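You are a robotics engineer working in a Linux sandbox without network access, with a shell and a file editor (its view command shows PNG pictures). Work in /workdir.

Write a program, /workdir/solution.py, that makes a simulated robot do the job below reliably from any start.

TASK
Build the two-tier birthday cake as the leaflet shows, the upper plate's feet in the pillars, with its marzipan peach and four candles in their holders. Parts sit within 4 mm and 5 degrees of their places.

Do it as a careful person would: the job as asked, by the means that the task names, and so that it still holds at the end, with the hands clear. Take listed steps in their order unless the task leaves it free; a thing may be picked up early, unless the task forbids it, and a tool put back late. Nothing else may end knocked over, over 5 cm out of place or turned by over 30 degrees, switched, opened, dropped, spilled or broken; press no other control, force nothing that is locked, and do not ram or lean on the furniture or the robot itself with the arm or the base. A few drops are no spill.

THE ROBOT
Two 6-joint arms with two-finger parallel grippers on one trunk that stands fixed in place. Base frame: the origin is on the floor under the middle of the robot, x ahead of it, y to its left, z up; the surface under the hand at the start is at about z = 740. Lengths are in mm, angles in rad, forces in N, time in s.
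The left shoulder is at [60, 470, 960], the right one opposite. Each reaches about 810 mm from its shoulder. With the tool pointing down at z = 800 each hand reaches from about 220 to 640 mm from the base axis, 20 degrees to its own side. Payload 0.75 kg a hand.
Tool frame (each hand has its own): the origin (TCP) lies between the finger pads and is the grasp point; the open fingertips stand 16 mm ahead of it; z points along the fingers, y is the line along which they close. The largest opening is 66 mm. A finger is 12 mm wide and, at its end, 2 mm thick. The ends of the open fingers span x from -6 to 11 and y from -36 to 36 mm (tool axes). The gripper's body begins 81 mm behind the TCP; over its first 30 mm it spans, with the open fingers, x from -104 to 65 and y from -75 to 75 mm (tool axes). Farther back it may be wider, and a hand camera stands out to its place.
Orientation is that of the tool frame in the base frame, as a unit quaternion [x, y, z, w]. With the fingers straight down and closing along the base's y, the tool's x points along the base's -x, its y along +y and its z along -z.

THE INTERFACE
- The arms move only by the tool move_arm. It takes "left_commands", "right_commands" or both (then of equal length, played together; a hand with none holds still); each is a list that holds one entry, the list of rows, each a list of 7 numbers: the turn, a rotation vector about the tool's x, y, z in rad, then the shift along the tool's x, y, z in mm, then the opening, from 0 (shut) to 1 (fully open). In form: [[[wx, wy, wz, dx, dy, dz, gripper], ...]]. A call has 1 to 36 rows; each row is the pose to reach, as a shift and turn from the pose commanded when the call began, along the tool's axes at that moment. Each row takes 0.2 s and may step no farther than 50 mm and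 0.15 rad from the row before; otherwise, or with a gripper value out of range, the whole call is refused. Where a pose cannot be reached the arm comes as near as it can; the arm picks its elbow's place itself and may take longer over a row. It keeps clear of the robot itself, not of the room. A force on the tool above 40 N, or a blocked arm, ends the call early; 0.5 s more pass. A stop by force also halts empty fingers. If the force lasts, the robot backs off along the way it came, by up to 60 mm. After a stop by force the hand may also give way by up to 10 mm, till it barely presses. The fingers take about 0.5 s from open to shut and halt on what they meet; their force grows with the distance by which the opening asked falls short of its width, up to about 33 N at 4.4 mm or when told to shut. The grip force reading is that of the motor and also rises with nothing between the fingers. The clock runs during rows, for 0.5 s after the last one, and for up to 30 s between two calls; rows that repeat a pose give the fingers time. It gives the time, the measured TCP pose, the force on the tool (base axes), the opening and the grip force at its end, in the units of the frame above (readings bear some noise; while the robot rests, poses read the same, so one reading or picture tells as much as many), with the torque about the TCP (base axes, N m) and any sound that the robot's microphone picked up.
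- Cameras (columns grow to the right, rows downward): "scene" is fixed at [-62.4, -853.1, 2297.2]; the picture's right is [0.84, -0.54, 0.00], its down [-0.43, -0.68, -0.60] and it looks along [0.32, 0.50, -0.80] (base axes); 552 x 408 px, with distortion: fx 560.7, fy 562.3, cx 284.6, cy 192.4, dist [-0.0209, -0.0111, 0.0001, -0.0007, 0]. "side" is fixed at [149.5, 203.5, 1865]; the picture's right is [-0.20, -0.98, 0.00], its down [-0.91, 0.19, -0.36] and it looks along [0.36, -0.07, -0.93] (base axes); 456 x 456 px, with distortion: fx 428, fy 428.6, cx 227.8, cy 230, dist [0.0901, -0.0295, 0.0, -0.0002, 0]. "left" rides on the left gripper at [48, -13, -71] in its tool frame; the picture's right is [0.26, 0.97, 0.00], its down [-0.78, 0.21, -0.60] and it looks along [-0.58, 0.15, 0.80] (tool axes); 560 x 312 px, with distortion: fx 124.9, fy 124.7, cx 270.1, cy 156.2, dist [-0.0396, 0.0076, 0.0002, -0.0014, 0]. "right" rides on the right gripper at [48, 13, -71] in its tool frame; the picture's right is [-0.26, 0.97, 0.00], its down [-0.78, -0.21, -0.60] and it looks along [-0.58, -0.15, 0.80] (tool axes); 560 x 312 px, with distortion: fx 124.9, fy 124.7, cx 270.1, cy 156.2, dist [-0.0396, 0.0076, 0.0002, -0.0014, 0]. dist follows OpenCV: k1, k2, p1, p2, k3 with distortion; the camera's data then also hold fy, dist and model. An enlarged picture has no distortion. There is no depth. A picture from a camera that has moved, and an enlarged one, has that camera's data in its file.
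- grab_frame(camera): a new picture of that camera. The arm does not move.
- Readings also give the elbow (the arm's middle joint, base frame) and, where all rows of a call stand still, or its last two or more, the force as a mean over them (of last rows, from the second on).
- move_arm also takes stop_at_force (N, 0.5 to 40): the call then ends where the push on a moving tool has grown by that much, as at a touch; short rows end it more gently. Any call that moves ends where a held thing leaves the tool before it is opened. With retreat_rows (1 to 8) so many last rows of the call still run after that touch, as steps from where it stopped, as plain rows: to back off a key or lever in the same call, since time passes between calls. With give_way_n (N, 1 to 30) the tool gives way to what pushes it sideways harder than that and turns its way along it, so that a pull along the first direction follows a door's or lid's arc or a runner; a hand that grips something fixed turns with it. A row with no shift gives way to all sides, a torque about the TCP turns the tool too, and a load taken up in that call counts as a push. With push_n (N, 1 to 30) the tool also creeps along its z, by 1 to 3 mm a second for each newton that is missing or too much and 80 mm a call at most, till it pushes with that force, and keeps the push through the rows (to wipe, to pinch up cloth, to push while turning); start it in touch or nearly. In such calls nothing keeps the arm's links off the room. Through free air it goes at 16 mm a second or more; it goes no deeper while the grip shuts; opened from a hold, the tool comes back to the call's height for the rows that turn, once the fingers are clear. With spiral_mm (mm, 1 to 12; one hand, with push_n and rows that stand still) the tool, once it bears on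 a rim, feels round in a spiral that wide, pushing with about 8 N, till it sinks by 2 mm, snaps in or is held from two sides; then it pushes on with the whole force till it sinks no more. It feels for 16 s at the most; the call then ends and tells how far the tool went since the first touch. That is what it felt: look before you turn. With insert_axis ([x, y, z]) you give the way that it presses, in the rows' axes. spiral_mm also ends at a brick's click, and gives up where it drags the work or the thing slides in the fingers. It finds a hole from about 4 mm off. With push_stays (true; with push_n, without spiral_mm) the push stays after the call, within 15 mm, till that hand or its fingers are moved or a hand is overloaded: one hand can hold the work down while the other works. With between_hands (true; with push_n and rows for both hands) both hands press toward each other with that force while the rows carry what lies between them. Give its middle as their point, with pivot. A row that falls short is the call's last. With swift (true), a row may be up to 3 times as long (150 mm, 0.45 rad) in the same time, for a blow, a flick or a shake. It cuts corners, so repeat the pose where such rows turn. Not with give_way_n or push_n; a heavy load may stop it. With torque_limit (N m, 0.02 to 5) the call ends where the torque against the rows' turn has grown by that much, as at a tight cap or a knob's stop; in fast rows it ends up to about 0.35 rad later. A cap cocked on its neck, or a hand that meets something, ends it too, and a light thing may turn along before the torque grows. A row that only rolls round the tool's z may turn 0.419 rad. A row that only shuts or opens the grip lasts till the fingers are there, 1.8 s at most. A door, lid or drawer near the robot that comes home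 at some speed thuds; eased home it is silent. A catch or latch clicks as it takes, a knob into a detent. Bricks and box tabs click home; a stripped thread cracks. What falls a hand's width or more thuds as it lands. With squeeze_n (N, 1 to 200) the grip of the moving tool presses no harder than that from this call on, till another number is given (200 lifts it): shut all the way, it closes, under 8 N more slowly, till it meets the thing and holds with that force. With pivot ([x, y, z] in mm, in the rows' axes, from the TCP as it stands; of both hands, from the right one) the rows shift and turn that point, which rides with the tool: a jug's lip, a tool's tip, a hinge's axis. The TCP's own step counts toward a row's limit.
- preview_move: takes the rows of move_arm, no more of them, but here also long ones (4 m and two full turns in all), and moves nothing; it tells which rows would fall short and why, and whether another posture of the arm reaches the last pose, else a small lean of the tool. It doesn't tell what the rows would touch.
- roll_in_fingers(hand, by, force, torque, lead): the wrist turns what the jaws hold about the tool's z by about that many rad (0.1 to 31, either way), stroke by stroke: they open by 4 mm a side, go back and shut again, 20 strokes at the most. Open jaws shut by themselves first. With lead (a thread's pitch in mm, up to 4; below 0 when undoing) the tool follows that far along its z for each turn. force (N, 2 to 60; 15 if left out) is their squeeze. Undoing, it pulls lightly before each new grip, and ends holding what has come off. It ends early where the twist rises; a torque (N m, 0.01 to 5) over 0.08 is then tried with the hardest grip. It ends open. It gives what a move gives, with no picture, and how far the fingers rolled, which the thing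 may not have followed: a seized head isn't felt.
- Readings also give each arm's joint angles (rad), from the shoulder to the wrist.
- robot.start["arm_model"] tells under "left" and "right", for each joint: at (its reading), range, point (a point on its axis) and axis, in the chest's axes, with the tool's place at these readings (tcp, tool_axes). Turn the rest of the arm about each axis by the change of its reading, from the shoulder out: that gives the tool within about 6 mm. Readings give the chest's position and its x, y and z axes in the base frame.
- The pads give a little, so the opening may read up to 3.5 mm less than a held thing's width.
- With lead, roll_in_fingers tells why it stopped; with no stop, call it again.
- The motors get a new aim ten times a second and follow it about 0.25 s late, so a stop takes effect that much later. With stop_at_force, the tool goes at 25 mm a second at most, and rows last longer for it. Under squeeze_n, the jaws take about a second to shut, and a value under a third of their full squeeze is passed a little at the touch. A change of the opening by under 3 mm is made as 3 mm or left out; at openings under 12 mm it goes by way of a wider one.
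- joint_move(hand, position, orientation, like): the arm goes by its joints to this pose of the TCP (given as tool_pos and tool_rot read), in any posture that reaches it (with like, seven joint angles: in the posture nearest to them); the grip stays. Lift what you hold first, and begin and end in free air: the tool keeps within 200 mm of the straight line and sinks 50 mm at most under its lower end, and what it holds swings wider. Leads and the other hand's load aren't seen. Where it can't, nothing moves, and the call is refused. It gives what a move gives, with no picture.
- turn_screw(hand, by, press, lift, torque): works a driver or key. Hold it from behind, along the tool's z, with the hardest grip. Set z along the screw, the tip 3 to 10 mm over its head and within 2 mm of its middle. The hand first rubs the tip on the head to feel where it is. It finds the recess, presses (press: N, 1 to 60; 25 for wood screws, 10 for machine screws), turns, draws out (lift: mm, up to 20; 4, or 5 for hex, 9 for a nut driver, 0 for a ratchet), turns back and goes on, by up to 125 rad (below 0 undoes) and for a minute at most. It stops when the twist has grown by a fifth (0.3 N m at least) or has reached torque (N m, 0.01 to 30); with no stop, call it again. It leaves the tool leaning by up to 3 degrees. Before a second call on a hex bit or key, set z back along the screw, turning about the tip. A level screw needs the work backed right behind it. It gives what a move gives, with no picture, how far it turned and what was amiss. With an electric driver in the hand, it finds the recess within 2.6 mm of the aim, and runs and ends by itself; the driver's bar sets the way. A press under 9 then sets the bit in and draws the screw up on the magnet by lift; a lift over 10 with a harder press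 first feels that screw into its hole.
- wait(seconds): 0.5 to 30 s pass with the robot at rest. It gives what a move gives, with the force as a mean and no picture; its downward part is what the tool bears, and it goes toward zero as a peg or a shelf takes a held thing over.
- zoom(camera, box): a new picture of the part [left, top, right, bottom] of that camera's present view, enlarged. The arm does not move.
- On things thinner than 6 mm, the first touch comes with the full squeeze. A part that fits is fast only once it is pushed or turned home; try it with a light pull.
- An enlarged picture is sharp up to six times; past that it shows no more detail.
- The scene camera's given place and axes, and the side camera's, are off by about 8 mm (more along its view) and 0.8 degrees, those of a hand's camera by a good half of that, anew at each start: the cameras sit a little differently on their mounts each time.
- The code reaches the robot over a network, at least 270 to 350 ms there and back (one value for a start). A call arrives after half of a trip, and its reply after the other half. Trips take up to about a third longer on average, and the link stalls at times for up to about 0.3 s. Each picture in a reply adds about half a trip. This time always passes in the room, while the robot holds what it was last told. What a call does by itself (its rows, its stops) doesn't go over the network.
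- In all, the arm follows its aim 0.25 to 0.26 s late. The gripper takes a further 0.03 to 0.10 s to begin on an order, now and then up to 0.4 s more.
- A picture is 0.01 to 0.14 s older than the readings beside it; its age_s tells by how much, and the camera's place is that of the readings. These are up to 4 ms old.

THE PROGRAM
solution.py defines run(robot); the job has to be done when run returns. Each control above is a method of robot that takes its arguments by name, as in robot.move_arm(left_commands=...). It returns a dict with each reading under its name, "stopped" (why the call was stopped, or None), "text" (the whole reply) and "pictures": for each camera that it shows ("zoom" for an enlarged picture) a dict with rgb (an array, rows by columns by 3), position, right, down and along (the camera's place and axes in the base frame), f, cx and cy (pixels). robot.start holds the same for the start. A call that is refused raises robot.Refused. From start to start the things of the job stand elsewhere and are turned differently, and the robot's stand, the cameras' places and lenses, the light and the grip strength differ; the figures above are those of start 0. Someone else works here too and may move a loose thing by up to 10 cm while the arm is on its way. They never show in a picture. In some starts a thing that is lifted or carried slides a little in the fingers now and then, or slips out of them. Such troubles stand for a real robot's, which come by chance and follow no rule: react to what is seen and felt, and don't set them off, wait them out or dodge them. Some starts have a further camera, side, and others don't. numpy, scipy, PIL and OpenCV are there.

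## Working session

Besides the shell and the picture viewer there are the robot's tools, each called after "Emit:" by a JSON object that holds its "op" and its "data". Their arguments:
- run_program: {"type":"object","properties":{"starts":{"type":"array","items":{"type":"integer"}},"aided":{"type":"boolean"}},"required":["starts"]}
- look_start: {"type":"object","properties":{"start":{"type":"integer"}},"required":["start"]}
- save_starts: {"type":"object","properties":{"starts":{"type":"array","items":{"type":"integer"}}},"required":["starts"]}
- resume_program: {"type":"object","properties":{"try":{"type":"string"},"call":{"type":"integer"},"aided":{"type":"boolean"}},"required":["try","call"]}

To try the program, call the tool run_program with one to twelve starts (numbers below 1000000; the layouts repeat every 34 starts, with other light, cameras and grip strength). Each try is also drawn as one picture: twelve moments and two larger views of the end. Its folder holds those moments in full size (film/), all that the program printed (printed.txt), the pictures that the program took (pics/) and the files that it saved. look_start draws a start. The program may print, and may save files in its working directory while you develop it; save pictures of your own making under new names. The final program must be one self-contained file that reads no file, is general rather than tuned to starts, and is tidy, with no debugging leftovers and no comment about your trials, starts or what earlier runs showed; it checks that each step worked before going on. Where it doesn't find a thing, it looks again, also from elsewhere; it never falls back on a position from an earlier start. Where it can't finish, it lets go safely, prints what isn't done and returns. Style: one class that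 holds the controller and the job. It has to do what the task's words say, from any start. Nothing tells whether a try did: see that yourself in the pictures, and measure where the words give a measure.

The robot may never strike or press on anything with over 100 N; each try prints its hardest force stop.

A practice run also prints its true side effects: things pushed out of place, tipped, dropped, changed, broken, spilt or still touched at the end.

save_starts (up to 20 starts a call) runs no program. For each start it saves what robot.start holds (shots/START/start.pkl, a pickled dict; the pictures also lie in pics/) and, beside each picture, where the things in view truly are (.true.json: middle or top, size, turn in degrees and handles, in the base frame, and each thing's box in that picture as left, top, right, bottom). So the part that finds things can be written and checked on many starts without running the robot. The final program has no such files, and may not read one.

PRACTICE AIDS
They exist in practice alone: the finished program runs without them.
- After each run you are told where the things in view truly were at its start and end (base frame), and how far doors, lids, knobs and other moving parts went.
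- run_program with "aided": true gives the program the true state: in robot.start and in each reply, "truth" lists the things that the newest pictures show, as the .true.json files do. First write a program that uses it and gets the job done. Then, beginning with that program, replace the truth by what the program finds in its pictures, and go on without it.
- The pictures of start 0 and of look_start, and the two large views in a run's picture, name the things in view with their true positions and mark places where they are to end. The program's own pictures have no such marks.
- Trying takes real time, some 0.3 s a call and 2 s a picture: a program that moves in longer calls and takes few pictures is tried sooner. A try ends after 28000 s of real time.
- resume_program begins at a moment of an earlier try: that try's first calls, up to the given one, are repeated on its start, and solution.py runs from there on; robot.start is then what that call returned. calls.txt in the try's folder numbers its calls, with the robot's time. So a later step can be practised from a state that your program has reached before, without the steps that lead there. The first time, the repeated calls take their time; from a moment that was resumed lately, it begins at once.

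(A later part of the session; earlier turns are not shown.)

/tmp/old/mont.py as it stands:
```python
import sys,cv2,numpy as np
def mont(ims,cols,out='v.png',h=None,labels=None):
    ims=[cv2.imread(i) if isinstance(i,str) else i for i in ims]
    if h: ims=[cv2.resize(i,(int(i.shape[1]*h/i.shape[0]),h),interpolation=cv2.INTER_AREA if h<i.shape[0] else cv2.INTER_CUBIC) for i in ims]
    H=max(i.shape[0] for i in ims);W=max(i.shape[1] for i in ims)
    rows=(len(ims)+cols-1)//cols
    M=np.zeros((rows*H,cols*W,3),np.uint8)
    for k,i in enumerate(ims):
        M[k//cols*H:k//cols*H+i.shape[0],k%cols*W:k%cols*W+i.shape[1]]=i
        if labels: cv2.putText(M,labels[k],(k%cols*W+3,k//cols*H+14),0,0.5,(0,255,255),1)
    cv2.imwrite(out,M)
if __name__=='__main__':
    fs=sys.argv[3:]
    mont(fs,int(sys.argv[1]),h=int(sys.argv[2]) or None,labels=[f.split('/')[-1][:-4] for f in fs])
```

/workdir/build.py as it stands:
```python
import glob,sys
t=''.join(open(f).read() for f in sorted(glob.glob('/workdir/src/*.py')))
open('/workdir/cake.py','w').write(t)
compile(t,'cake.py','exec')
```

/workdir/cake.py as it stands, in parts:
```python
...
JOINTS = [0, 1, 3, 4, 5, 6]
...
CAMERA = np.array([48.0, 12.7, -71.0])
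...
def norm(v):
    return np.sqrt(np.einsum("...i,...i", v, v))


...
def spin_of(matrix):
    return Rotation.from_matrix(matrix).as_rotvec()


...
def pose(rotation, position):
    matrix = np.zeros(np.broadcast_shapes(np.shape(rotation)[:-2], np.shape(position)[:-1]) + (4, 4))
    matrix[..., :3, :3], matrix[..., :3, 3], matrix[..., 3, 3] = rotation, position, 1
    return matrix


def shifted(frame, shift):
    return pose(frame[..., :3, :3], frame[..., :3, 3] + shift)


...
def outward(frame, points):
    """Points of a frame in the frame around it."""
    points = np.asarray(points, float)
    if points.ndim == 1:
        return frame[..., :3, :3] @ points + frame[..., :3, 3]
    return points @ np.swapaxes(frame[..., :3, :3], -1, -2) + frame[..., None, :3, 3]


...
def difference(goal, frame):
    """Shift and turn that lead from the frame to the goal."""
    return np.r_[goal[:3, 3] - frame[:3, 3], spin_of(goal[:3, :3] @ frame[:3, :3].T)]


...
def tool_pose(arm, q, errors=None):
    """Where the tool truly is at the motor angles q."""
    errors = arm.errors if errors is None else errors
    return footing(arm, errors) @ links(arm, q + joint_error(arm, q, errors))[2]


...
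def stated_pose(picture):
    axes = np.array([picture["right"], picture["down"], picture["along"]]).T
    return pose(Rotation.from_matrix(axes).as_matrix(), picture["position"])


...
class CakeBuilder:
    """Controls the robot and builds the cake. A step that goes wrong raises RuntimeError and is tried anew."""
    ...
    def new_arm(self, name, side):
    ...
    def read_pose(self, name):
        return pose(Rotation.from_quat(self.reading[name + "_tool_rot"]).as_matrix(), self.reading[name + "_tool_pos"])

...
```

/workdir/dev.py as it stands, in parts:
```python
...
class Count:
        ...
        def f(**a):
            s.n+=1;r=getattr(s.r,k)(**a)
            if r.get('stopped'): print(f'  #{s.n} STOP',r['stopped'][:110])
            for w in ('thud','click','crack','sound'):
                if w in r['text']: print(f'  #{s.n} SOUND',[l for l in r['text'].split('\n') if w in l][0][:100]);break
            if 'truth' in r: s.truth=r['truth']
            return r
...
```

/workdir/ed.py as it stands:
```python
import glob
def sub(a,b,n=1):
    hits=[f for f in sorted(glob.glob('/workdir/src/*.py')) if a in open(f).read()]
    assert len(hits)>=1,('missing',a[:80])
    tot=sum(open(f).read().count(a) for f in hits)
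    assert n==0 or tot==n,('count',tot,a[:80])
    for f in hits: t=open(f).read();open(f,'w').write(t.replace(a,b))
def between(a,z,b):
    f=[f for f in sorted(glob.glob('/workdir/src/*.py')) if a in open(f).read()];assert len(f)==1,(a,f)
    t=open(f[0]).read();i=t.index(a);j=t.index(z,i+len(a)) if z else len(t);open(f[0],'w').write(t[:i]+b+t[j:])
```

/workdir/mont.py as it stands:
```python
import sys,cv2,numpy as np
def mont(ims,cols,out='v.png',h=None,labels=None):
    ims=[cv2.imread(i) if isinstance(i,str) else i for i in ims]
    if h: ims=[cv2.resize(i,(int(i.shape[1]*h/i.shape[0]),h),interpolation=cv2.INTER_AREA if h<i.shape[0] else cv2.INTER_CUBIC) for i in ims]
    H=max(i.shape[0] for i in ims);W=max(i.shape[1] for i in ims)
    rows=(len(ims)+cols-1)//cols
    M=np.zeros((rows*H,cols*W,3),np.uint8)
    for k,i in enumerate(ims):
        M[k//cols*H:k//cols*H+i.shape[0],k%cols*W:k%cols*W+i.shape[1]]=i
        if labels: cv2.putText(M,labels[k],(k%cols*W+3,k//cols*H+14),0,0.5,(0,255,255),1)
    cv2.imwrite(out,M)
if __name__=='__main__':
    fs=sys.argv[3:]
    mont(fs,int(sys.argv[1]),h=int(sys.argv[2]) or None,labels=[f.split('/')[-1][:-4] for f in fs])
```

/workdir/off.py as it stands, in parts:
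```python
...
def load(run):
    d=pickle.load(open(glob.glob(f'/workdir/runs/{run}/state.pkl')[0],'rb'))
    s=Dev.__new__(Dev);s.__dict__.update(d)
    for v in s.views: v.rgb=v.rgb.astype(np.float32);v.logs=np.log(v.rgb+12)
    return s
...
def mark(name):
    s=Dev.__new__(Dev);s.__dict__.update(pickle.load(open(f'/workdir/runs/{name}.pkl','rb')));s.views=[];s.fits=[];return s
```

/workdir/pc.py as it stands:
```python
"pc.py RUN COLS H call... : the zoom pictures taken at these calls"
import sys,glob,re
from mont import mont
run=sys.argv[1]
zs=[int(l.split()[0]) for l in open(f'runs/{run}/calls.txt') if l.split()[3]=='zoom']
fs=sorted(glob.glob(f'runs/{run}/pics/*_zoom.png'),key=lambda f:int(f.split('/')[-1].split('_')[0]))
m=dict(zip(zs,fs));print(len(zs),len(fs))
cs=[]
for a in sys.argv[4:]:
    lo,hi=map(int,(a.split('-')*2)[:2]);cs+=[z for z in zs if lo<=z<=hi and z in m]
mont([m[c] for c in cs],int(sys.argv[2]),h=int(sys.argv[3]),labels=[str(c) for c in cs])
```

```bash
cd /workdir && cat src/20_vision.py src/25_outline.py
```

```text
# ---------------------------------------------------------------- pictures

def stated_pose(picture):
    axes = np.array([picture["right"], picture["down"], picture["along"]]).T
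    return pose(Rotation.from_matrix(axes).as_matrix(), picture["position"])


def as_view(camera, picture, frame):
    rgb = cv2.GaussianBlur(picture["rgb"].astype(np.float32), (0, 0), 0.7)
    return Record(camera=camera, pose=frame, rgb=rgb, logs=np.log(rgb + 12),
                  focal=np.array([picture["f"], picture.get("fy", picture["f"])]),
                  centre=np.array([picture["cx"], picture["cy"]]))


def project(view, points, frame=None):
    """Pixels of points; frame stands in for the view's own pose."""
    local = inward(view.pose if frame is None else frame, points)
    return local[..., :2] / np.maximum(local[..., 2:], 1.0) * view.focal + view.centre


def rays(view, pixels):
    """Directions in which the pixels look."""
    flat = (np.asarray(pixels, float) - view.centre) / view.focal
    return unit(np.concatenate([flat, np.ones_like(flat[..., :1])], axis=-1)) @ view.pose[:3, :3].T


def on_plane(view, pixels, origin, normal=UP):
    """Where the pixels' rays meet a plane."""
    eye, along = view.pose[:3, 3], rays(view, pixels)
    return eye + along * (np.dot(origin - eye, normal) / (along @ normal))[..., None]


def sight_axes(view, point):
    """The level and the upward direction across the line of sight to a point."""
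    return across(unit(point - view.pose[:3, 3]))


def scale_at(view, point):
    """Pixels per mm at a point."""
    return view.focal[0] / max(inward(view.pose, point)[2], 10.0)


def in_picture(view, pixels, margin=0):
    size = np.array(view.rgb.shape[1::-1])
    return np.all((pixels >= margin) & (pixels <= size - 1 - margin), axis=-1)


def sample(image, pixels):
    return ndimage.map_coordinates(image, [pixels[..., 1], pixels[..., 0]], order=1, mode="nearest")


def colours_at(view, points):
    """Logarithmic colours that the view shows at the points; NaN outside of it."""
    pixels = project(view, points).astype(np.float32).reshape(-1, points.shape[-2], 2)
    return cv2.remap(view.logs, pixels, None, cv2.INTER_LINEAR, borderValue=(np.nan,) * 3).reshape(points.shape)


def blanked(view, clouds):
    """The view without what lies within the bounds of each cloud of points."""
    logs = view.logs.copy()
    for cloud in clouds:
        if inward(view.pose, cloud)[:, 2].min() > 10:
            cv2.fillConvexPoly(logs, cv2.convexHull(project(view, cloud).astype(np.int32)), (np.nan,) * 3)
    return Record(**{**vars(view), "logs": logs})


def fit_circle(points):
    """Centre, radius and misfit of the circle through most of the points."""
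    keep = np.ones(len(points), bool)
    for _ in range(3):
        terms = np.linalg.lstsq(np.c_[2 * points[keep], np.ones(keep.sum())],
                                np.sum(points[keep] ** 2, axis=1), rcond=None)[0]
        distance = norm(points - terms[:2])
        miss = np.abs(distance - np.median(distance))
        keep = miss <= 3 * np.median(miss) + 1e-6
    return terms[:2], np.median(distance), np.percentile(miss, 75)


def find_holes(view, plane, radius):
    """Pixels of the middles of dark round holes of that radius in a plane of icing or wood."""
    light = view.rgb.sum(axis=2) + 1
    width = int(np.clip(4 * radius * scale_at(view, plane[:3, 3]), 9, 151)) | 1
    dark = light < 0.6 * cv2.morphologyEx(light, cv2.MORPH_CLOSE, np.ones((width, width), np.uint8))
    _, _, stats, middles = cv2.connectedComponentsWithStats(dark.astype(np.uint8))
    small = (stats[:, 4] >= 5) & (stats[:, 2:4].max(axis=1) < width)
    spokes, steps = ring(1.0, 36), radius * np.linspace(1.7, 0.3, 57)
    found = []
    for pixel in middles[small]:
        middle = inward(plane, on_plane(view, pixel, plane[:3, 3], plane[:3, 2]))
        around = project(view, outward(plane, middle + 1.55 * radius * spokes))
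        if not in_picture(view, around).all():
            continue
        red, green, blue = view.rgb[tuple(np.round(around).astype(int).T[::-1])].T
        if np.mean((red > 0.95 * green) & (red > 1.1 * blue) & (red > 60)) < 0.85:
            continue
        for _ in range(2):
            level = sample(light, project(view, outward(plane, middle + steps[None, :, None] * spokes[:, None])))
            level /= level[:, :10].mean(axis=1, keepdims=True)
            edge = middle + steps[np.argmax(level < 0.86, axis=1), None] * spokes
            middle[:2], size, misfit = fit_circle(edge[:, :2])
        if 0.72 < size / radius < 1.28 and misfit < 0.1 * radius:
            found.append(project(view, outward(plane, middle)))
    return np.reshape(found, (-1, 2))


def match_pattern(seen, pattern, least, tolerance):
    """Ways to lay a flat pattern on points in a plane: (pose, pattern indices, point indices), the fullest only."""
    matches = []
    for a, b in itertools.combinations(range(len(seen)), 2):
        for i, j in itertools.permutations(range(len(pattern)), 2):
            span, model = seen[b] - seen[a], pattern[j] - pattern[i]
            if abs(norm(span) - norm(model)) > tolerance:
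                continue
            axes = turn(2, bearing(span) - bearing(model))
            frame = pose(axes, (seen[a] + seen[b] - axes @ (pattern[i] + pattern[j])) / 2)
            gaps = norm(outward(frame, pattern)[:, None] - seen)
            hit = np.flatnonzero(gaps.min(axis=1) < tolerance)
            if len(hit) >= least:
                matches.append((frame, hit, gaps.argmin(axis=1)[hit]))
    most = max((len(match[1]) for match in matches), default=0)
    return [match for match in matches if len(match[1]) == most]


def sight(view, name, guess, least=4, slack=0.06):
    """The holes of a thing in a view, matched in the way that is nearest to its guessed pose; or None."""
    model = HOLES[name]
    pixels = find_holes(view, guess, model.radius)
    seen = inward(guess, on_plane(view, pixels, guess[:3, 3], guess[:3, 2]))
    nearest = np.argsort(norm(seen))[:12]
    matches = match_pattern(seen[nearest], model.points, least, slack * model.size)
    if not matches:
        return None
    frame, index, order = min(matches, key=lambda match: norm(outward(match[0], model.points) - model.points).sum())
    return Record(view=view, name=name, index=index, pixels=pixels[nearest][order], pose=guess @ frame)



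# ---------------------------------------------------------------- outlines
# An outline is a table of points. Each row holds a place on an axis, the radius and phase round that axis as the
# camera sees it, whether the piece is a ball, a fixed normal (for straight edges) and the paint within.

GREEN, BLUE, RED, WARM, LIGHT, PALE, DARK, WHITE, BLANK = range(9)


def trace(paint, places, radius=0.0, phase=0.0, ball=False, normal=(0, 0, 0)):
    columns = np.broadcast_arrays(*np.transpose(places), radius, phase, ball, *normal, paint)
    return np.stack(columns, axis=1).astype(float)


def flanks(paint, heights, radii, count):
    """Both sides of a cylinder or cone."""
    places = np.repeat(np.linspace(*heights, count), 2)[:, None] * UP
    return trace(paint, places, np.repeat(np.linspace(*radii, count), 2), np.tile([0, np.pi], count))


def rim(paint, place, radius, count, half=0, ball=False):
    """A circle round the axis; half is 1 or -1 for the part that bounds the upper or lower end of a solid."""
    phase = (np.arange(count) + 0.5) / count * np.pi * (half or 2)
    return trace(paint, place * UP if np.isscalar(place) else place, radius, phase, ball)


def border(paint, corners, spacing):
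    """The straight edges of a flat shape with these corners."""
    sides = np.roll(corners, -1, axis=0) - corners
    facing = unit(np.cross(sides[0], sides[1]))
    return np.vstack([trace(paint, np.linspace(corner, corner + side, int(norm(side) / spacing) + 2)[1:-1],
                            normal=np.cross(unit(side), facing)) for corner, side in zip(corners, sides)])


def edged(*pieces):
    """An outline that also counts plain edges, for a thing whose colour is lost in shadow."""
    rows = np.vstack(pieces)
    return np.vstack([rows, np.c_[rows[:, :-1], np.full(len(rows), WHITE)]])


def tint(paint, logs):
    """How strongly logarithmic colours lean toward a paint."""
    red, green, blue = logs[..., 0], logs[..., 1], logs[..., 2]
    if paint == GREEN:
        return (green - np.maximum(red, blue) - 0.08) / 0.25
    if paint == BLUE:
        return (np.minimum(blue - red, 3 * (blue - green) + 0.3) - 0.2) / 0.25
    if paint == RED:
        return (red - green - 0.35) / 0.3
    return (red - blue - 0.25) / 0.3 if paint == WARM else blue / 0.5


def contrast(paint, inner, outer):
    """How well the colours on both sides of an edge go with a thing of that paint, up to 1."""
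    step = inner - outer
    if paint in (WHITE, BLANK):
        edge = np.tanh((np.abs(step[..., 2]) + np.abs(step[..., 2] - step[..., 0])) ** 2 / 0.1)
        return edge if paint == WHITE else -edge
    if paint == LIGHT:
        return np.tanh(step[..., 0] / 0.3)
    if paint in (PALE, DARK):
        return np.tanh(step[..., 2] / (0.3 if paint == PALE else -0.25)).clip(-0.3)
    return tint(paint, inner).clip(0, 1) - tint(paint, outer).clip(0, 1)


def agreement(shape, view, frames, width, excused=0.0):
    """For each pose, the share of the outline that the view shows within that width. What lies outside of the picture
    does not count, up to the excused share."""
    eye = np.einsum("nji,nj->ni", frames[:, :3, :3], view.pose[:3, 3] - frames[:, :3, 3])
    sight_line = unit(shape[:, :3] - eye[:, None])
    away, steep = unit(sight_line * [1, 1, 0]), sight_line[..., 2:]
    level = np.sqrt(1 - steep ** 2)
    aside, upward = away[..., [1, 0, 2]] * [-1, 1, 0], level * UP - steep * away
    radius, ball, paints = shape[:, 3:4], shape[:, 5:6] > 0, shape[:, 9]
    cos, sin = np.cos(shape[:, 4:5]), np.sin(shape[:, 4:5])
    points = shape[:, :3] + radius * (cos * aside + sin * np.where(ball, upward, -np.sign(steep) * away))
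    normals = np.where(radius > 0, np.where(ball, 1, np.abs(steep) + 1e-3) * cos * aside + sin * upward, shape[:, 6:9])
    weights = np.where((np.abs(sin) < 1e-6) & (radius > 0), level, norm(normals)[..., None])[..., 0]
    normals = unit(normals)
    depth = np.where(radius > 0, np.minimum(width, 0.8 * radius), width)
    inner, outer = colours_at(view, outward(frames, np.array([points - depth * normals, points + width * normals])))
    count = len(shape) * (1 - np.minimum(np.isnan(inner[..., 0]).mean(axis=1), excused))
    return sum(np.nansum(weights[:, own] * contrast(paint, inner[:, own], outer[:, own]), axis=1)
               for paint in set(paints) for own in [paints == paint]) / count


def varied(frames, changes, pivot):
    """The poses, each shifted and turned by its change; the turn is about the point at the pivot's height."""
    axes = (Rotation.from_rotvec(changes[:, 3:]) * Rotation.from_matrix(frames[:, :3, :3])).as_matrix()
    return pose(axes, frames[:, :3, 3] + changes[:, :3] + pivot * (frames[:, :3, 2] - axes[:, :, 2]))


def fit_outline(shape, views, frames, spread, pivot=0.0, finest=0.5, keep_range=False, doubt=lambda frames: 0):
    """The pose, bred from the given ones, in which the outline agrees best with the views; and how well with each.
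    A third of each brood varies freely, a third by differences of good poses and a third along a line of sight."""
    random = np.random.default_rng(len(views))
    frames = np.reshape(frames, (-1, 4, 4))
    for scale in np.geomspace(1, 0.015, 18):
        if len(frames) < 100:
            count = int(60 + 170 * scale)
            parents, better, worse = (random.choice(frames[:len(frames) // part + 1], (3, count)) for part in (1, 2, 1))
            parents[1] = better[1] @ np.linalg.inv(worse[1]) @ parents[1]
            changes = random.normal(size=(3, count, 6)) * random.uniform(0.3, 1.3, (3, count, 1))
            changes *= np.reshape([scale, scale / 4, np.sqrt(scale)], (3, 1, 1))
            lines = unit(outward(frames[0], pivot * UP) - random.choice([view.pose[:3, 3] for view in views], count))
            changes[2] = np.c_[lines, np.cross(lines, frames[0, :3, 2])] * np.repeat(changes[2, :, :2], 3, axis=1)
            if keep_range:
                changes[..., :3] -= (changes[..., :3] @ lines[0])[..., None] * lines[0]
            frames = np.concatenate([frames, varied(parents.reshape(-1, 4, 4), changes.reshape(-1, 6) * spread, pivot)])
        widths = [max(0.7 * scale * spread[0], finest, 1.5 / scale_at(view, frames[0, :3, 3])) for view in views]
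        shares = sum(agreement(shape, view, frames, width) for view, width in zip(views, widths))
        frames = frames[np.argsort(doubt(frames) - shares)[:int(15 + 25 * scale)]]
    return frames[0], np.ravel([agreement(shape, view, frames[:1], width, 0.5) for view, width in zip(views, widths)])


def triangulate(shape, views, frame, ends, pivot):
    """Refines the pose of a thing with ends at these heights in each view by itself, since two cameras never agree
    quite, and joins what they see across the thing. Returns the pose and the share of the outline in each view."""
    ends = np.outer(ends, UP)
    terms, values, shares = [0.1 * np.eye(3)], [np.zeros((3, 2))], []
    for view in views:
        seen, share = fit_outline(shape, [view], frame, [1.2] * 3 + [0.05] * 3, pivot, keep_range=True)
        terms.append(sight_axes(view, frame[:3, 3]) * [[1.0], [0.3]] * np.clip(4 * share[0] - 0.4, 0, 1))
        values.append(terms[-1] @ (outward(seen, ends) - outward(frame, ends)).T)
        shares.append(share[0])
    low, high = outward(frame, ends) + np.linalg.lstsq(np.vstack(terms), np.vstack(values), rcond=None)[0].T
    axes = swing(frame[:3, 2], unit(high - low)) @ frame[:3, :3]
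    return pose(axes, low - axes @ ends[0]), np.array(shares)
```

```bash
cd /workdir && python3 - <<'E'
from off import *
import glob
for d in sorted(glob.glob('runs/05[0135]_*')):
    ms=sorted(glob.glob(f'{d}/m*.pkl'),key=lambda f:int(f.split('/m')[-1][:-4]))
    if not ms: continue
    s=mark(ms[0][5:-4])
    print(d,*[(a.camera_shift.round(2).tolist(),(spin_of(a.mount[:3,:3])).round(4).tolist()) for a in s.arms.values()])
s=load('055_start123')
for i,v in enumerate(s.views):
    if v.camera in s.arms and (i%6==0 or 140<i<158):
        a=s.arms[v.camera];print(i,v.tag,v.camera,(difference(tool_pose(a,v.joints),v.tools[v.camera])*[1,1,1,57,57,57]).round(1),v.joints)
E
```

```text
runs/050_start71 ([0.83, -0.89, 0.05], [-0.5421, -0.4183, 1.2656]) ([-0.0, -0.63, 0.19], [-0.446, -0.5824, 1.7608])
runs/050_start73 ([-1.37, 0.38, 0.07], [-0.5429, -0.4177, 1.2654]) ([-0.4, 0.88, 0.34], [-0.4469, -0.5821, 1.7592])
runs/050_start74 ([-0.97, -0.59, -0.15], [-0.5454, -0.4179, 1.2653]) ([-0.5, 0.23, 0.02], [-0.4496, -0.5799, 1.7594])
runs/050_start75 ([-0.34, -1.08, -0.25], [-0.5451, -0.4166, 1.264]) ([-0.44, -0.37, -0.02], [-0.4475, -0.5783, 1.7592])
runs/050_start76 ([0.11, 1.07, -0.29], [-0.5445, -0.4188, 1.2636]) ([0.3, 0.24, -0.13], [-0.4465, -0.5826, 1.7595])
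runs/050_start79 ([-0.94, 0.92, -0.05], [-0.5473, -0.4189, 1.2643]) ([-0.27, 0.69, 0.15], [-0.4495, -0.582, 1.7588])
runs/051_start100 ([0.09, -0.97, 0.0], [-0.5455, -0.419, 1.2643]) ([-0.57, -0.35, 0.48], [-0.4478, -0.5807, 1.7598])
runs/051_start101 ([-0.97, -1.03, -0.18], [-0.5435, -0.417, 1.2652]) ([-0.58, 0.33, -0.09], [-0.4469, -0.5843, 1.7586])
runs/051_start72 ([-1.04, 0.52, 0.05], [-0.5454, -0.4178, 1.2628]) ([-0.33, 0.73, -0.08], [-0.4489, -0.5826, 1.759])
runs/051_start82 ([0.53, 0.81, 0.05], [-0.5446, -0.4187, 1.2661]) ([0.73, -0.18, 0.02], [-0.4478, -0.5794, 1.7614])
runs/051_start85 ([0.83, 0.25, 0.48], [-0.5431, -0.4179, 1.2668]) ([0.13, -0.45, 0.48], [-0.448, -0.5825, 1.7597])
runs/051_start87 ([-0.33, -1.03, -0.18], [-0.5438, -0.4172, 1.2663]) ([-0.72, -0.09, -0.03], [-0.4483, -0.5833, 1.7608])
runs/051_start91 ([-0.63, -0.63, 0.32], [-0.5432, -0.4178, 1.2641]) ([-0.3, 0.13, -0.08], [-0.4462, -0.582, 1.7587])
runs/051_start95 ([0.36, 1.17, -0.08], [-0.5468, -0.4185, 1.2635]) ([0.66, 0.37, 0.1], [-0.4496, -0.5853, 1.7589])
runs/053_start102 ([0.76, -1.23, 0.12], [-0.5418, -0.4181, 1.2633]) ([-0.23, -0.41, 0.04], [-0.4471, -0.581, 1.7588])
runs/053_start104 ([-0.09, 1.37, 0.23], [-0.5459, -0.4174, 1.2616]) ([0.3, 0.63, 0.02], [-0.4495, -0.5835, 1.757])
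runs/053_start108 ([0.16, 0.77, 0.22], [-0.5415, -0.4166, 1.2643]) ([-0.3, 0.73, -0.58], [-0.4467, -0.5834, 1.7591])
runs/053_start110 ([-0.79, 0.77, 0.13], [-0.5425, -0.4184, 1.2651]) ([0.07, 0.45, -0.13], [-0.4472, -0.5837, 1.7601])
runs/053_start113 ([-0.74, -0.98, -0.05], [-0.5427, -0.4171, 1.2631]) ([-0.71, 0.02, 0.2], [-0.4468, -0.5819, 1.759])
runs/053_start116 ([-0.53, -0.73, 0.02], [-0.5435, -0.4184, 1.2649]) ([-0.47, 0.09, -0.05], [-0.4473, -0.5842, 1.7602])
runs/055_start118 ([-0.77, 1.21, -0.05], [-0.5437, -0.4181, 1.2662]) ([0.21, 0.93, 0.03], [-0.4472, -0.5829, 1.7614])
runs/055_start122 ([0.76, -0.77, -0.0], [-0.5444, -0.4177, 1.2624]) ([-0.18, -0.47, -0.09], [-0.4466, -0.5846, 1.757])
runs/055_start123 ([0.83, 0.23, -0.1], [-0.545, -0.4197, 1.2638]) ([3.96, -1.32, -4.95], [-0.448, -0.5825, 1.759])
6 calibrate left [ 2.8 -2.4  3.4 -1.5  0.3  1.8] [ 0.41 -0.04  2.02  0.91  0.54  0.57]
12 calibrate left [-2.  -2.9  0.2 -0.1  0.1  0.1] [ 0.82  0.17  1.43 -0.23  1.15  2.71]
18 calibrate left [-0.5 -2.4  1.   0.  -0.1 -0.2] [ 0.    0.21  1.27 -0.05  1.68  1.78]
24 calibrate right [-0.5  0.3 -2.6  0.2  0.3 -0.1] [ 1.01  0.68  0.77 -0.16  1.19  1.51]
30 calibrate right [ 2.7  0.3  0.5  0.6  0.1 -0.2] [ 1.11  0.32  1.94 -2.06  0.7  -2.39]
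36 sweep right [ 0.7 -0.6  0.7  0.  -0.1 -0. ] [ 0.19 -0.58  2.27  0.04  1.16  0.55]
42 find_block left [ 0.3 -0.5  0.1 -0.  -0.1 -0.1] [ 0.17 -0.19  2.32  0.43  0.51  1.77]
48 study right [-2.6  7.   3.9  0.1 -0.1 -0. ] [ 0.61  0.53  1.86 -1.84 -0.86  1.43]
54 study right [-1.8  7.1  5.4  0.1 -0.  -0. ] [ 0.19  0.69  1.62 -1.9  -1.1   1.14]
60 find_block left [ 0.1 -0.   0.4 -0.1 -0.   0. ] [ 0.38  0.31  1.44 -0.02  1.28  1.4 ]
66 sight_load left [ 0.1  0.1  0.1  0.  -0.   0. ] [ 0.52  0.75  1.24  1.4   0.69 -1.75]
72 pick left [ 0.1 -0.1 -0.5 -0.1 -0.1 -0. ] [ 0.87  0.51  2.02 -1.59  1.04  2.44]
78 sight_load right [-4.7  4.5  0.5 -0.2  0.2  0.3] [0.45 1.08 0.54 0.76 1.13 2.75]
84 sight_load left [ 0.  -0.4  0.2 -0.  -0.   0. ] [ 0.61  0.53  1.63  1.65  0.59 -2.01]
90 insert left [-0.2 -0.   0.  -0.   0.  -0. ] [ 0.57  0.49  1.78  1.69  0.6  -2.11]
96 sight_load right [-2.4  3.9 -0.4 -0.1  0.   0. ] [0.54 0.67 1.51 1.71 0.43 1.1 ]
102 inspect left [ 0.4 -0.4  0.3 -0.  -0.1 -0. ] [0.48 0.69 0.96 0.07 1.06 2.16]
108 sight_plate right [ 0.8  2.8  1.   0.1 -0.1 -0. ] [0.61 0.37 1.49 1.14 0.53 0.46]
114 pick left [-0.  -0.4 -0.  -0.   0.   0.1] [0.69 0.52 2.18 1.85 0.61 0.54]
120 sight_load right [ 0.3 -0.1  0.5 -0.  -0.  -0. ] [ 0.86  0.53  1.26 -0.01  0.77  1.6 ]
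126 pick left [ 0.6 -0.7 -0.8 -0.  -0.2  0. ] [ 0.82  0.84  1.25  0.58  1.19 -2.71]
132 sight_load right [-1.2  0.1 -0.3 -0.  -0.   0. ] [ 0.99  0.63  1.07 -0.36  0.82  2.72]
138 study right [-1.4 -1.2 -0.2 -0.   0.  -0. ] [ 0.36  0.62  1.66 -0.06  0.31  1.98]
141 sight_seat left [-0.2 -0.4  0.2 -0.   0.  -0.1] [ 0.79  0.18  2.03  0.66 -0.33  0.66]
142 sight_seat right [-1.5  5.9  6.8  0.3 -0.3 -0.1] [ 0.68  0.69  1.23  1.71  0.53 -1.89]
143 sight_load left [-0.1 -0.1  0.4 -0.  -0.  -0. ] [ 0.79  0.18  2.03  0.66 -0.33  0.66]
144 sight_load right [-1.1  6.   7.7  0.3 -0.6 -0.1] [ 0.68  0.72  1.25  1.77  0.54 -1.97]
145 sight_load left [-0.1 -0.   0.1 -0.   0.  -0. ] [ 0.79  0.18  2.04  0.66 -0.33  0.66]
146 sight_load right [-2.2  5.8  6.1  0.1 -0.2 -0. ] [ 0.67  0.71  1.25  1.75  0.54 -1.95]
147 sight_load left [-0.1 -0.   0.3 -0.   0.  -0. ] [ 0.79  0.18  2.04  0.66 -0.33  0.66]
148 sight_load right [-0.9  6.1  7.8  0.4 -0.5 -0.1] [ 0.67  0.75  1.23  1.7   0.54 -1.9 ]
149 inspect left [ 0.3 -0.   0.4 -0.1 -0.1  0. ] [ 1.07  0.21  2.    1.53 -0.77  1.32]
150 inspect left [-0.2 -0.3  0.4 -0.   0.1  0. ] [0.19 0.76 1.06 1.11 1.46 0.29]
151 sight_seat left [-0.1 -0.2  0.1 -0.  -0.  -0. ] [ 0.71  0.3   2.   -0.02 -0.64  1.1 ]
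152 sight_seat right [-1.4  5.7  6.8  0.3 -0.3 -0.1] [ 0.68  0.69  1.19  1.54  0.53 -1.71]
153 sight_load left [-0.2 -0.1  0.2  0.  -0.  -0. ] [ 0.71  0.3   2.   -0.02 -0.64  1.1 ]
154 sight_load right [-0.7  5.9  7.8  0.5 -0.3 -0.1] [ 0.68  0.71  1.22  1.62  0.53 -1.8 ]
155 sight_load left [ 0.  -0.3  0.1 -0.1 -0.  -0. ] [ 0.71  0.29  2.   -0.02 -0.64  1.1 ]
156 sight_load right [-0.9  6.   8.3  0.3 -0.7 -0.1] [ 0.67  0.74  1.28  1.87  0.56 -2.08]
157 inspect left [ 0.1  0.1  0.2 -0.  -0.1  0. ] [ 0.67  0.15  1.72  0.19  0.54 -1.37]
162 sight_load right [-1.5  5.2  6.4  0.2 -0.1 -0.1] [ 0.68  0.7   1.27  1.79  0.52 -1.97]
168 study right [-1.3  6.8  5.8  0.1 -0.1  0. ] [ 0.62  0.8   1.83  1.88  1.31 -1.67]
174 sight_load right [-0.5  4.8  8.2  0.1 -0.2 -0.1] [ 0.74  0.7   1.42 -0.57 -0.57  0.47]
```

```bash
cd /workdir; cmp solution.py final_054.py && echo safe
```

```text
safe
```

Emit:
{"op": "save_starts", "data": {"starts": [123,122,200,201,202,203,204,205,206,207,208,209,210,211,212,213,214,215,216,217]}}

```text
shots/123: start.pkl, pics/000_scene.true.json, pics/000_right.true.json, pics/000_left.true.json, pics/000_side.true.json
shots/122: start.pkl, pics/000_scene.true.json, pics/000_right.true.json, pics/000_left.true.json, pics/000_side.true.json
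shots/200: start.pkl, pics/000_scene.true.json, pics/000_right.true.json, pics/000_left.true.json, pics/000_side.true.json
shots/201: start.pkl, pics/000_scene.true.json, pics/000_right.true.json, pics/000_left.true.json, pics/000_side.true.json
shots/202: start.pkl, pics/000_scene.true.json, pics/000_right.true.json, pics/000_left.true.json, pics/000_side.true.json
shots/203: start.pkl, pics/000_scene.true.json, pics/000_right.true.json, pics/000_left.true.json, pics/000_side.true.json
shots/204: start.pkl, pics/000_scene.true.json, pics/000_right.true.json, pics/000_left.true.json, pics/000_side.true.json
shots/205: start.pkl, pics/000_scene.true.json, pics/000_right.true.json, pics/000_left.true.json, pics/000_side.true.json
shots/206: start.pkl, pics/000_scene.true.json, pics/000_right.true.json, pics/000_left.true.json, pics/000_side.true.json
shots/207: start.pkl, pics/000_scene.true.json, pics/000_right.true.json, pics/000_left.true.json, pics/000_side.true.json
shots/208: start.pkl, pics/000_scene.true.json, pics/000_right.true.json, pics/000_left.true.json, pics/000_side.true.json
shots/209: start.pkl, pics/000_scene.true.json, pics/000_right.true.json, pics/000_left.true.json, pics/000_side.true.json
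shots/210: start.pkl, pics/000_scene.true.json, pics/000_right.true.json, pics/000_left.true.json, pics/000_side.true.json
shots/211: start.pkl, pics/000_scene.true.json, pics/000_right.true.json, pics/000_left.true.json, pics/000_side.true.json
shots/212: start.pkl, pics/000_scene.true.json, pics/000_right.true.json, pics/000_left.true.json, pics/000_side.true.json
shots/213: start.pkl, pics/000_scene.true.json, pics/000_right.true.json, pics/000_left.true.json, pics/000_side.true.json
shots/214: start.pkl, pics/000_scene.true.json, pics/000_right.true.json, pics/000_left.true.json, pics/000_side.true.json
shots/215: start.pkl, pics/000_scene.true.json, pics/000_right.true.json, pics/000_left.true.json, pics/000_side.true.json
shots/216: start.pkl, pics/000_scene.true.json, pics/000_right.true.json, pics/000_left.true.json, pics/000_side.true.json
shots/217: start.pkl, pics/000_scene.true.json, pics/000_right.true.json, pics/000_left.true.json, pics/000_side.true.json
```

Emit:
{"op": "save_starts", "data": {"starts": [218,219,220,221,222,223,224,225,226,227,228,229,230,231,232,233,234,235,236,237]}}

```text
shots/218: start.pkl, pics/000_scene.true.json, pics/000_right.true.json, pics/000_left.true.json, pics/000_side.true.json
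shots/219: start.pkl, pics/000_scene.true.json, pics/000_right.true.json, pics/000_left.true.json, pics/000_side.true.json
shots/220: start.pkl, pics/000_scene.true.json, pics/000_right.true.json, pics/000_left.true.json, pics/000_side.true.json
shots/221: start.pkl, pics/000_scene.true.json, pics/000_right.true.json, pics/000_left.true.json, pics/000_side.true.json
shots/222: start.pkl, pics/000_scene.true.json, pics/000_right.true.json, pics/000_left.true.json, pics/000_side.true.json
shots/223: start.pkl, pics/000_scene.true.json, pics/000_right.true.json, pics/000_left.true.json, pics/000_side.true.json
shots/224: start.pkl, pics/000_scene.true.json, pics/000_right.true.json, pics/000_left.true.json, pics/000_side.true.json
shots/225: start.pkl, pics/000_scene.true.json, pics/000_right.true.json, pics/000_left.true.json, pics/000_side.true.json
shots/226: start.pkl, pics/000_scene.true.json, pics/000_right.true.json, pics/000_left.true.json, pics/000_side.true.json
shots/227: start.pkl, pics/000_scene.true.json, pics/000_right.true.json, pics/000_left.true.json, pics/000_side.true.json
shots/228: start.pkl, pics/000_scene.true.json, pics/000_right.true.json, pics/000_left.true.json, pics/000_side.true.json
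shots/229: start.pkl, pics/000_scene.true.json, pics/000_right.true.json, pics/000_left.true.json, pics/000_side.true.json
shots/230: start.pkl, pics/000_scene.true.json, pics/000_right.true.json, pics/000_left.true.json, pics/000_side.true.json
shots/231: start.pkl, pics/000_scene.true.json, pics/000_right.true.json, pics/000_left.true.json, pics/000_side.true.json
shots/232: start.pkl, pics/000_scene.true.json, pics/000_right.true.json, pics/000_left.true.json, pics/000_side.true.json
shots/233: start.pkl, pics/000_scene.true.json, pics/000_right.true.json, pics/000_left.true.json, pics/000_side.true.json
shots/234: start.pkl, pics/000_scene.true.json, pics/000_right.true.json, pics/000_left.true.json, pics/000_side.true.json
shots/235: start.pkl, pics/000_scene.true.json, pics/000_right.true.json, pics/000_left.true.json, pics/000_side.true.json
shots/236: start.pkl, pics/000_scene.true.json, pics/000_right.true.json, pics/000_left.true.json, pics/000_side.true.json
shots/237: start.pkl, pics/000_scene.true.json, pics/000_right.true.json, pics/000_left.true.json, pics/000_side.true.json
```

Emit:
{"op": "save_starts", "data": {"starts": [238,239,240,241,242,243,244,245,246,247,248,249,250,251,252,253,254,255,256,259]}}

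```text
shots/238: start.pkl, pics/000_scene.true.json, pics/000_right.true.json, pics/000_left.true.json, pics/000_side.true.json
shots/239: start.pkl, pics/000_scene.true.json, pics/000_right.true.json, pics/000_left.true.json, pics/000_side.true.json
shots/240: start.pkl, pics/000_scene.true.json, pics/000_right.true.json, pics/000_left.true.json, pics/000_side.true.json
shots/241: start.pkl, pics/000_scene.true.json, pics/000_right.true.json, pics/000_left.true.json, pics/000_side.true.json
shots/242: start.pkl, pics/000_scene.true.json, pics/000_right.true.json, pics/000_left.true.json, pics/000_side.true.json
shots/243: start.pkl, pics/000_scene.true.json, pics/000_right.true.json, pics/000_left.true.json, pics/000_side.true.json
shots/244: start.pkl, pics/000_scene.true.json, pics/000_right.true.json, pics/000_left.true.json, pics/000_side.true.json
shots/245: start.pkl, pics/000_scene.true.json, pics/000_right.true.json, pics/000_left.true.json, pics/000_side.true.json
shots/246: start.pkl, pics/000_scene.true.json, pics/000_right.true.json, pics/000_left.true.json, pics/000_side.true.json
shots/247: start.pkl, pics/000_scene.true.json, pics/000_right.true.json, pics/000_left.true.json, pics/000_side.true.json
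shots/248: start.pkl, pics/000_scene.true.json, pics/000_right.true.json, pics/000_left.true.json, pics/000_side.true.json
shots/249: start.pkl, pics/000_scene.true.json, pics/000_right.true.json, pics/000_left.true.json, pics/000_side.true.json
shots/250: start.pkl, pics/000_scene.true.json, pics/000_right.true.json, pics/000_left.true.json, pics/000_side.true.json
shots/251: start.pkl, pics/000_scene.true.json, pics/000_right.true.json, pics/000_left.true.json, pics/000_side.true.json
shots/252: start.pkl, pics/000_scene.true.json, pics/000_right.true.json, pics/000_left.true.json, pics/000_side.true.json
shots/253: start.pkl, pics/000_scene.true.json, pics/000_right.true.json, pics/000_left.true.json, pics/000_side.true.json
shots/254: start.pkl, pics/000_scene.true.json, pics/000_right.true.json, pics/000_left.true.json, pics/000_side.true.json
shots/255: start.pkl, pics/000_scene.true.json, pics/000_right.true.json, pics/000_left.true.json, pics/000_side.true.json
shots/256: start.pkl, pics/000_scene.true.json, pics/000_right.true.json, pics/000_left.true.json, pics/000_side.true.json
shots/259: start.pkl, pics/000_scene.true.json, pics/000_right.true.json, pics/000_left.true.json, pics/000_side.true.json
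```

```bash
cd /workdir && cat > mounts.py <<'E'
from cake import *
import pickle,glob
np.set_printoptions(precision=2,suppress=True,linewidth=200)
rows=[]
for k in sorted(int(d.split('/')[1]) for d in glob.glob('shots/*')):
    st=pickle.load(open(f'shots/{k}/start.pkl','rb'))
    r=[k,k%34]
    for n,side in (('left',-1),('right',1)):
        T=pose(Rotation.from_quat(st[n+'_tool_rot']).as_matrix(),st[n+'_tool_pos']);p=st['pictures'][n]
        M=np.linalg.inv(T)@stated_pose(p)
        r+=[*(M[:3,3]-np.array([48,12.7*side,-71])),*np.degrees(spin_of(M[:3,:3])),p['f'],*p['rgb'].shape[:2]]
    r+=list(st['chest position'])+[len(st['pictures'])]
    rows.append(r)
rows=np.array(rows);med=np.median(rows,0)
print('med',med[2:]);print('min',rows.min(0)[2:]);print('max',rows.max(0)[2:]);print('sd',rows.std(0)[2:])
for r in rows:
    if max(norm(r[2:5]),norm(r[11:14]))>1.9 or max(abs(r[4]),abs(r[13]))>0.6: print(r[:2],r[2:5],r[11:14],r[[8,17]],r[20:])
E
python3 mounts.py
```

```text
med [  0.01  -0.03  -0.02 -31.14 -23.95  72.43 124.9  312.   560.     0.11   0.03  -0.06 -25.66 -33.39 100.8  124.9  312.   560.     0.     0.   960.     4.  ]
min [ -2.31  -1.53  -0.44 -31.31 -24.12  72.3  124.9  312.   560.    -3.99  -1.27  -0.48 -25.91 -33.66 100.67 124.9  312.   560.    -0.3   -0.3  959.8    4.  ]
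max [  1.94   1.36   2.35 -30.96 -23.74  72.59 124.9  312.   560.     0.93   0.79   4.93 -25.45 -33.24 100.95 124.9  312.   560.     0.2    0.2  960.3    4.  ]
sd [0.85 0.85 0.32 0.08 0.08 0.06 0.   0.   0.   0.66 0.45 0.61 0.09 0.08 0.06 0.   0.   0.   0.1  0.11 0.12 0.  ]
[3. 3.] [0.17 0.71 0.16] [-1.31 -0.05  2.06] [124.9 124.9] [ -0.2  -0.  959.9   4. ]
[20. 20.] [-1.3   0.08 -0.02] [-2.01 -0.86  1.98] [124.9 124.9] [  0.1   0.1 959.8   4. ]
[28. 28.] [-2.31 -0.25  2.35] [ 0.33 -0.57 -0.29] [124.9 124.9] [ -0.2  -0.1 960.    4. ]
[123.  21.] [-0.83  0.23  0.1 ] [-3.99 -1.27  4.93] [124.9 124.9] [  0.    0.1 959.9   4. ]
[232.  28.] [-0.74  1.14  0.93] [-0.51  0.38 -0.06] [124.9 124.9] [  0.1  -0.2 960.1   4. ]
[256.  18.] [ 1.94 -0.83  0.39] [ 0.44  0.07 -0.09] [124.9 124.9] [  0.   0. 960.   4.]
```

```bash
cd /workdir && python3 - <<'E'
from ed import *
between("    def new_arm(self, name, side):","                      errors=np.zeros",'''    def new_arm(self, name, side):
        """What is known of an arm at first. Its camera may sit farther forward along its line of sight than usual,
        and the camera's stated places differ from the readings by a small level shift."""
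        model = self.robot.start["arm_model"][name]
        lowest, highest = np.array(model["range"])[JOINTS].T
        tool, camera = self.read_pose(name), self.lenses[name].pose
        miss = camera[:3, 3] - outward(tool, CAMERA * [1, side, 1])
        shift = np.clip(miss - camera[:3, 2] * miss[2] / camera[2, 2], -2, 2)
        return Record(name=name, side=side, lowest=lowest, highest=highest,
                      shoulder=np.add(model["point"][1], np.round(self.reading["chest position"])),
                      mount=np.linalg.inv(tool) @ shifted(camera, -shift), camera_shift=shift,
''')
E
python3 build.py; grep -n "CAMERA\|\.mount" cake.py; python3 - <<'E'
from cake import *
import pickle,glob
np.set_printoptions(precision=2,suppress=True,linewidth=200)
A=[]
for k in sorted(int(d.split('/')[1]) for d in glob.glob('shots/*')):
    st=pickle.load(open(f'shots/{k}/start.pkl','rb'));s=CakeBuilder(Record(start=st))
    A.append([s.lenses[n].pose[2,2] for n in s.arms])
    if k in (3,20,28,123,232,256,0,1): print(k,*[f'{a.camera_shift} {a.mount[:3,3]}' for a in s.arms.values()])
print(np.min(A,0),np.max(A,0))
E
awk '$4!="joint_move" && $1>600 && $1<1150{printf "%s%s ", $1, substr($4,1,1)}' runs/054_start122/calls.txt
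```

```text
22:CAMERA = np.array([48.0, 12.7, -71.0])
784:        miss = camera[:3, 3] - outward(tool, CAMERA * [1, side, 1])
802:            read, weight = shifted(stated_pose(picture), -arm.camera_shift) @ np.linalg.inv(arm.mount), 8 * weight
933:        return tool_pose(arm, self.joints(arm) if q is None else q, errors) @ nudged(arm.mount, errors[13:])
957:        eye, lens = arm.mount[:3, 3] + arm.errors[13:16], self.lenses[arm.name]
962:                & in_picture(lens, project(lens, rims, arm.mount), 8).all(axis=1))
0 [-0.68  0.58  0.  ] [ 47.89 -12.67 -70.85] [0.03 0.68 0.  ] [ 48.03  12.71 -71.04]
1 [ 0.49 -1.02  0.  ] [ 47.9  -12.67 -70.85] [ 0.07 -0.58  0.  ] [ 48.02  12.7  -71.02]
3 [-0.28  0.68  0.  ] [ 47.89 -12.67 -70.85] [-0.18  0.34  0.  ] [ 46.51  12.31 -68.94]
20 [1.31 0.08 0.  ] [ 48.01 -12.7  -71.02] [ 0.59 -0.49 -0.  ] [ 46.58  12.33 -69.02]
28 [ 0.62 -0.7   0.  ] [ 46.3  -12.25 -68.64] [-0.13 -0.63  0.  ] [ 48.2   12.75 -71.28]
123 [0.76 0.21 0.  ] [ 47.93 -12.68 -70.9 ] [ 0.45 -0.33  0.  ] [ 44.45  11.76 -66.07]
232 [ 0.08  0.97 -0.  ] [ 47.34 -12.53 -70.08] [0.55 0.37 0.  ] [ 48.04  12.71 -71.05]
256 [-2.  -0.9  0. ] [ 47.94 -12.63 -70.62] [-0.38  0.05  0.  ] [ 48.07  12.72 -71.09]
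[-0.81 -0.82] [-0.8 -0.8]
611m 627z 631z 636m 640z 647m 659m 663z 664z 668z 669z 673z 674z 684z 685z 686m 691z 692z 696m 699z 707m 721m 722m 736z 740z 744z 745m 749z 754m 772m 778z 779z 784z 785z 798z 799z 800m 805z 806z 812m 816z 824m 827m 829m 841z 845z 853z 857z 858m 860z 868m 881m 885z 886z 892z 893z 897z 898z 909z 910z 911m 916z 917z 921m 923z 932m 949m 950m 963z 967z 968m 972z 983m 998m 1004z 1005z 1009z 1010z 1021z 1022z 1023m 1028z 1029z 1035m 1039z 1046m 1066m 1067m 1080z 1085z 1086m 1091z 1101m 1115m 1120z 1121z 1126z 1127z 1137z 1138z 1139m 1144z 1145z 
```

```bash
cd /workdir; sed -n 814,832p runs/054_start122/calls.txt | tr '\n' ';'; python3 pc.py 054_start122 4 220 699 749 816 853-860 923 1039; grep -n "PICK holder\| gap\|SHOVE" runs/055_start122/log.txt | sed -n 5,30p | cut -c1-150
```

```text
814 1062.3 s joint_move;815 1063.9 s joint_move;816 1064.3 s zoom;817 1065.7 s joint_move;818 1066.8 s joint_move;819 1067.9 s joint_move;820 1069.0 s joint_move;821 1070.1 s joint_move;822 1071.2 s joint_move;823 1072.2 s joint_move;824 1073.3 s move_arm;825 1074.4 s joint_move;826 1075.4 s joint_move;827 1076.9 s move_arm;828 1078.0 s joint_move;829 1079.6 s move_arm;830 1080.7 s joint_move;831 1081.8 s joint_move;832 1082.9 s joint_move;216 216
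119:#637 v112  gap 24.0 4.8
127:#683 v115  gap 24.3 3.7
139:#721 v123 PICK holder right [391.8, -248.7, 748.5] t90.1@-112 worth 0.90 w15.0 slope 73 inpart -5 head 175 camup False
142:#743 v124  gap 13.2 32.8
147:#773 v126 PICK holder left [282.5, 2.2, 747.8] t90.3@-0 worth 3.94 w15.0 slope 65 inpart 15 head -129 camup False
150:#792 v127  gap 14.0 32.9
161:#832 v135 PICK holder right [418.6, -296.0, 748.3] t89.3@-95 worth 4.39 w15.0 slope 65 inpart 25 head 74 camup False
164:#855 v136  gap 13.2 33.0
175:#892 v144 PICK holder right [618.7, -266.1, 749.4] t90.3@46 worth 0.82 w15.0 slope 71 inpart -15 head 5 camup False
178:#913 v145  gap 13.5 32.3
183:#945 v147 PICK holder left [306.2, 2.3, 747.9] t89.3@-1 worth 4.23 w15.0 slope 76 inpart 15 head -177 camup False
186:#961 v148  gap 13.2 33.1
198:#1003 v158 PICK holder right [572.9, -152.5, 749.0] t89.6@33 worth 0.62 w15.0 slope 79 inpart -5 head 93 camup True
201:#1026 v159  gap 13.8 32.8
208:#1053 v162 PICK holder left [333.2, 0.2, 747.2] t89.4@138 worth 4.36 w15.0 slope 66 inpart 25 head -41 camup False
211:#1074 v163  gap 13.2 32.7
225:#1148 v176  gap 4.6 33.4
239:#1200 v185  gap 4.6 33.1
253:#1251 v194  gap 4.6 33.0
284:#1373 v215  gap 4.3 32.9
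```

View /workdir/v.png

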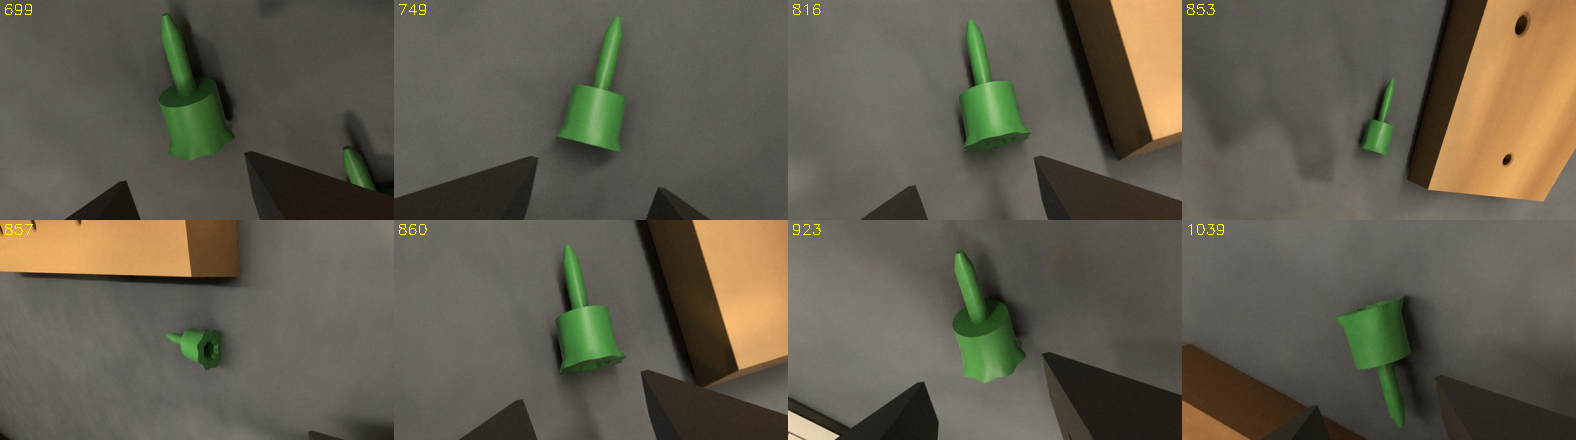

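```bash
cd /workdir && grep -h "STOP" runs/04*/log.txt runs/05*/log.txt | sed 's/#[0-9]* //; s/[0-9.]\+/N/g' | sort | uniq -c | sort -rn | head; grep "STOP" runs/04*/log.txt runs/05*/log.txt | grep -v "left the tool" | cut -c1-190 | head -30
```

```text
     89   STOP stopped in row N (left hand): the held thing left the tool; the commanded pose is now the measured one
     17   STOP stopped (left hand): the held thing left the tool; the commanded pose is now the measured one
      3   STOP stopped (right hand): the force on the tool passed its limit at N N (the readings are from after the stop); t
      1   STOP stopped (left hand): the force on the tool passed its limit at N N (the readings are from after the stop); th
runs/043_start63/log.txt:  #866 STOP stopped (right hand): the force on the tool passed its limit at 40 N (the readings are from after the stop); t
runs/043_start63/log.txt:  #867 STOP stopped (right hand): the force on the tool passed its limit at 40 N (the readings are from after the stop); t
runs/043_start63/log.txt:  #1042 STOP stopped (right hand): the force on the tool passed its limit at 40 N (the readings are from after the stop); t
runs/046_start61/log.txt:  #839 STOP stopped (left hand): the force on the tool passed its limit at 40 N (the readings are from after the stop); th
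```

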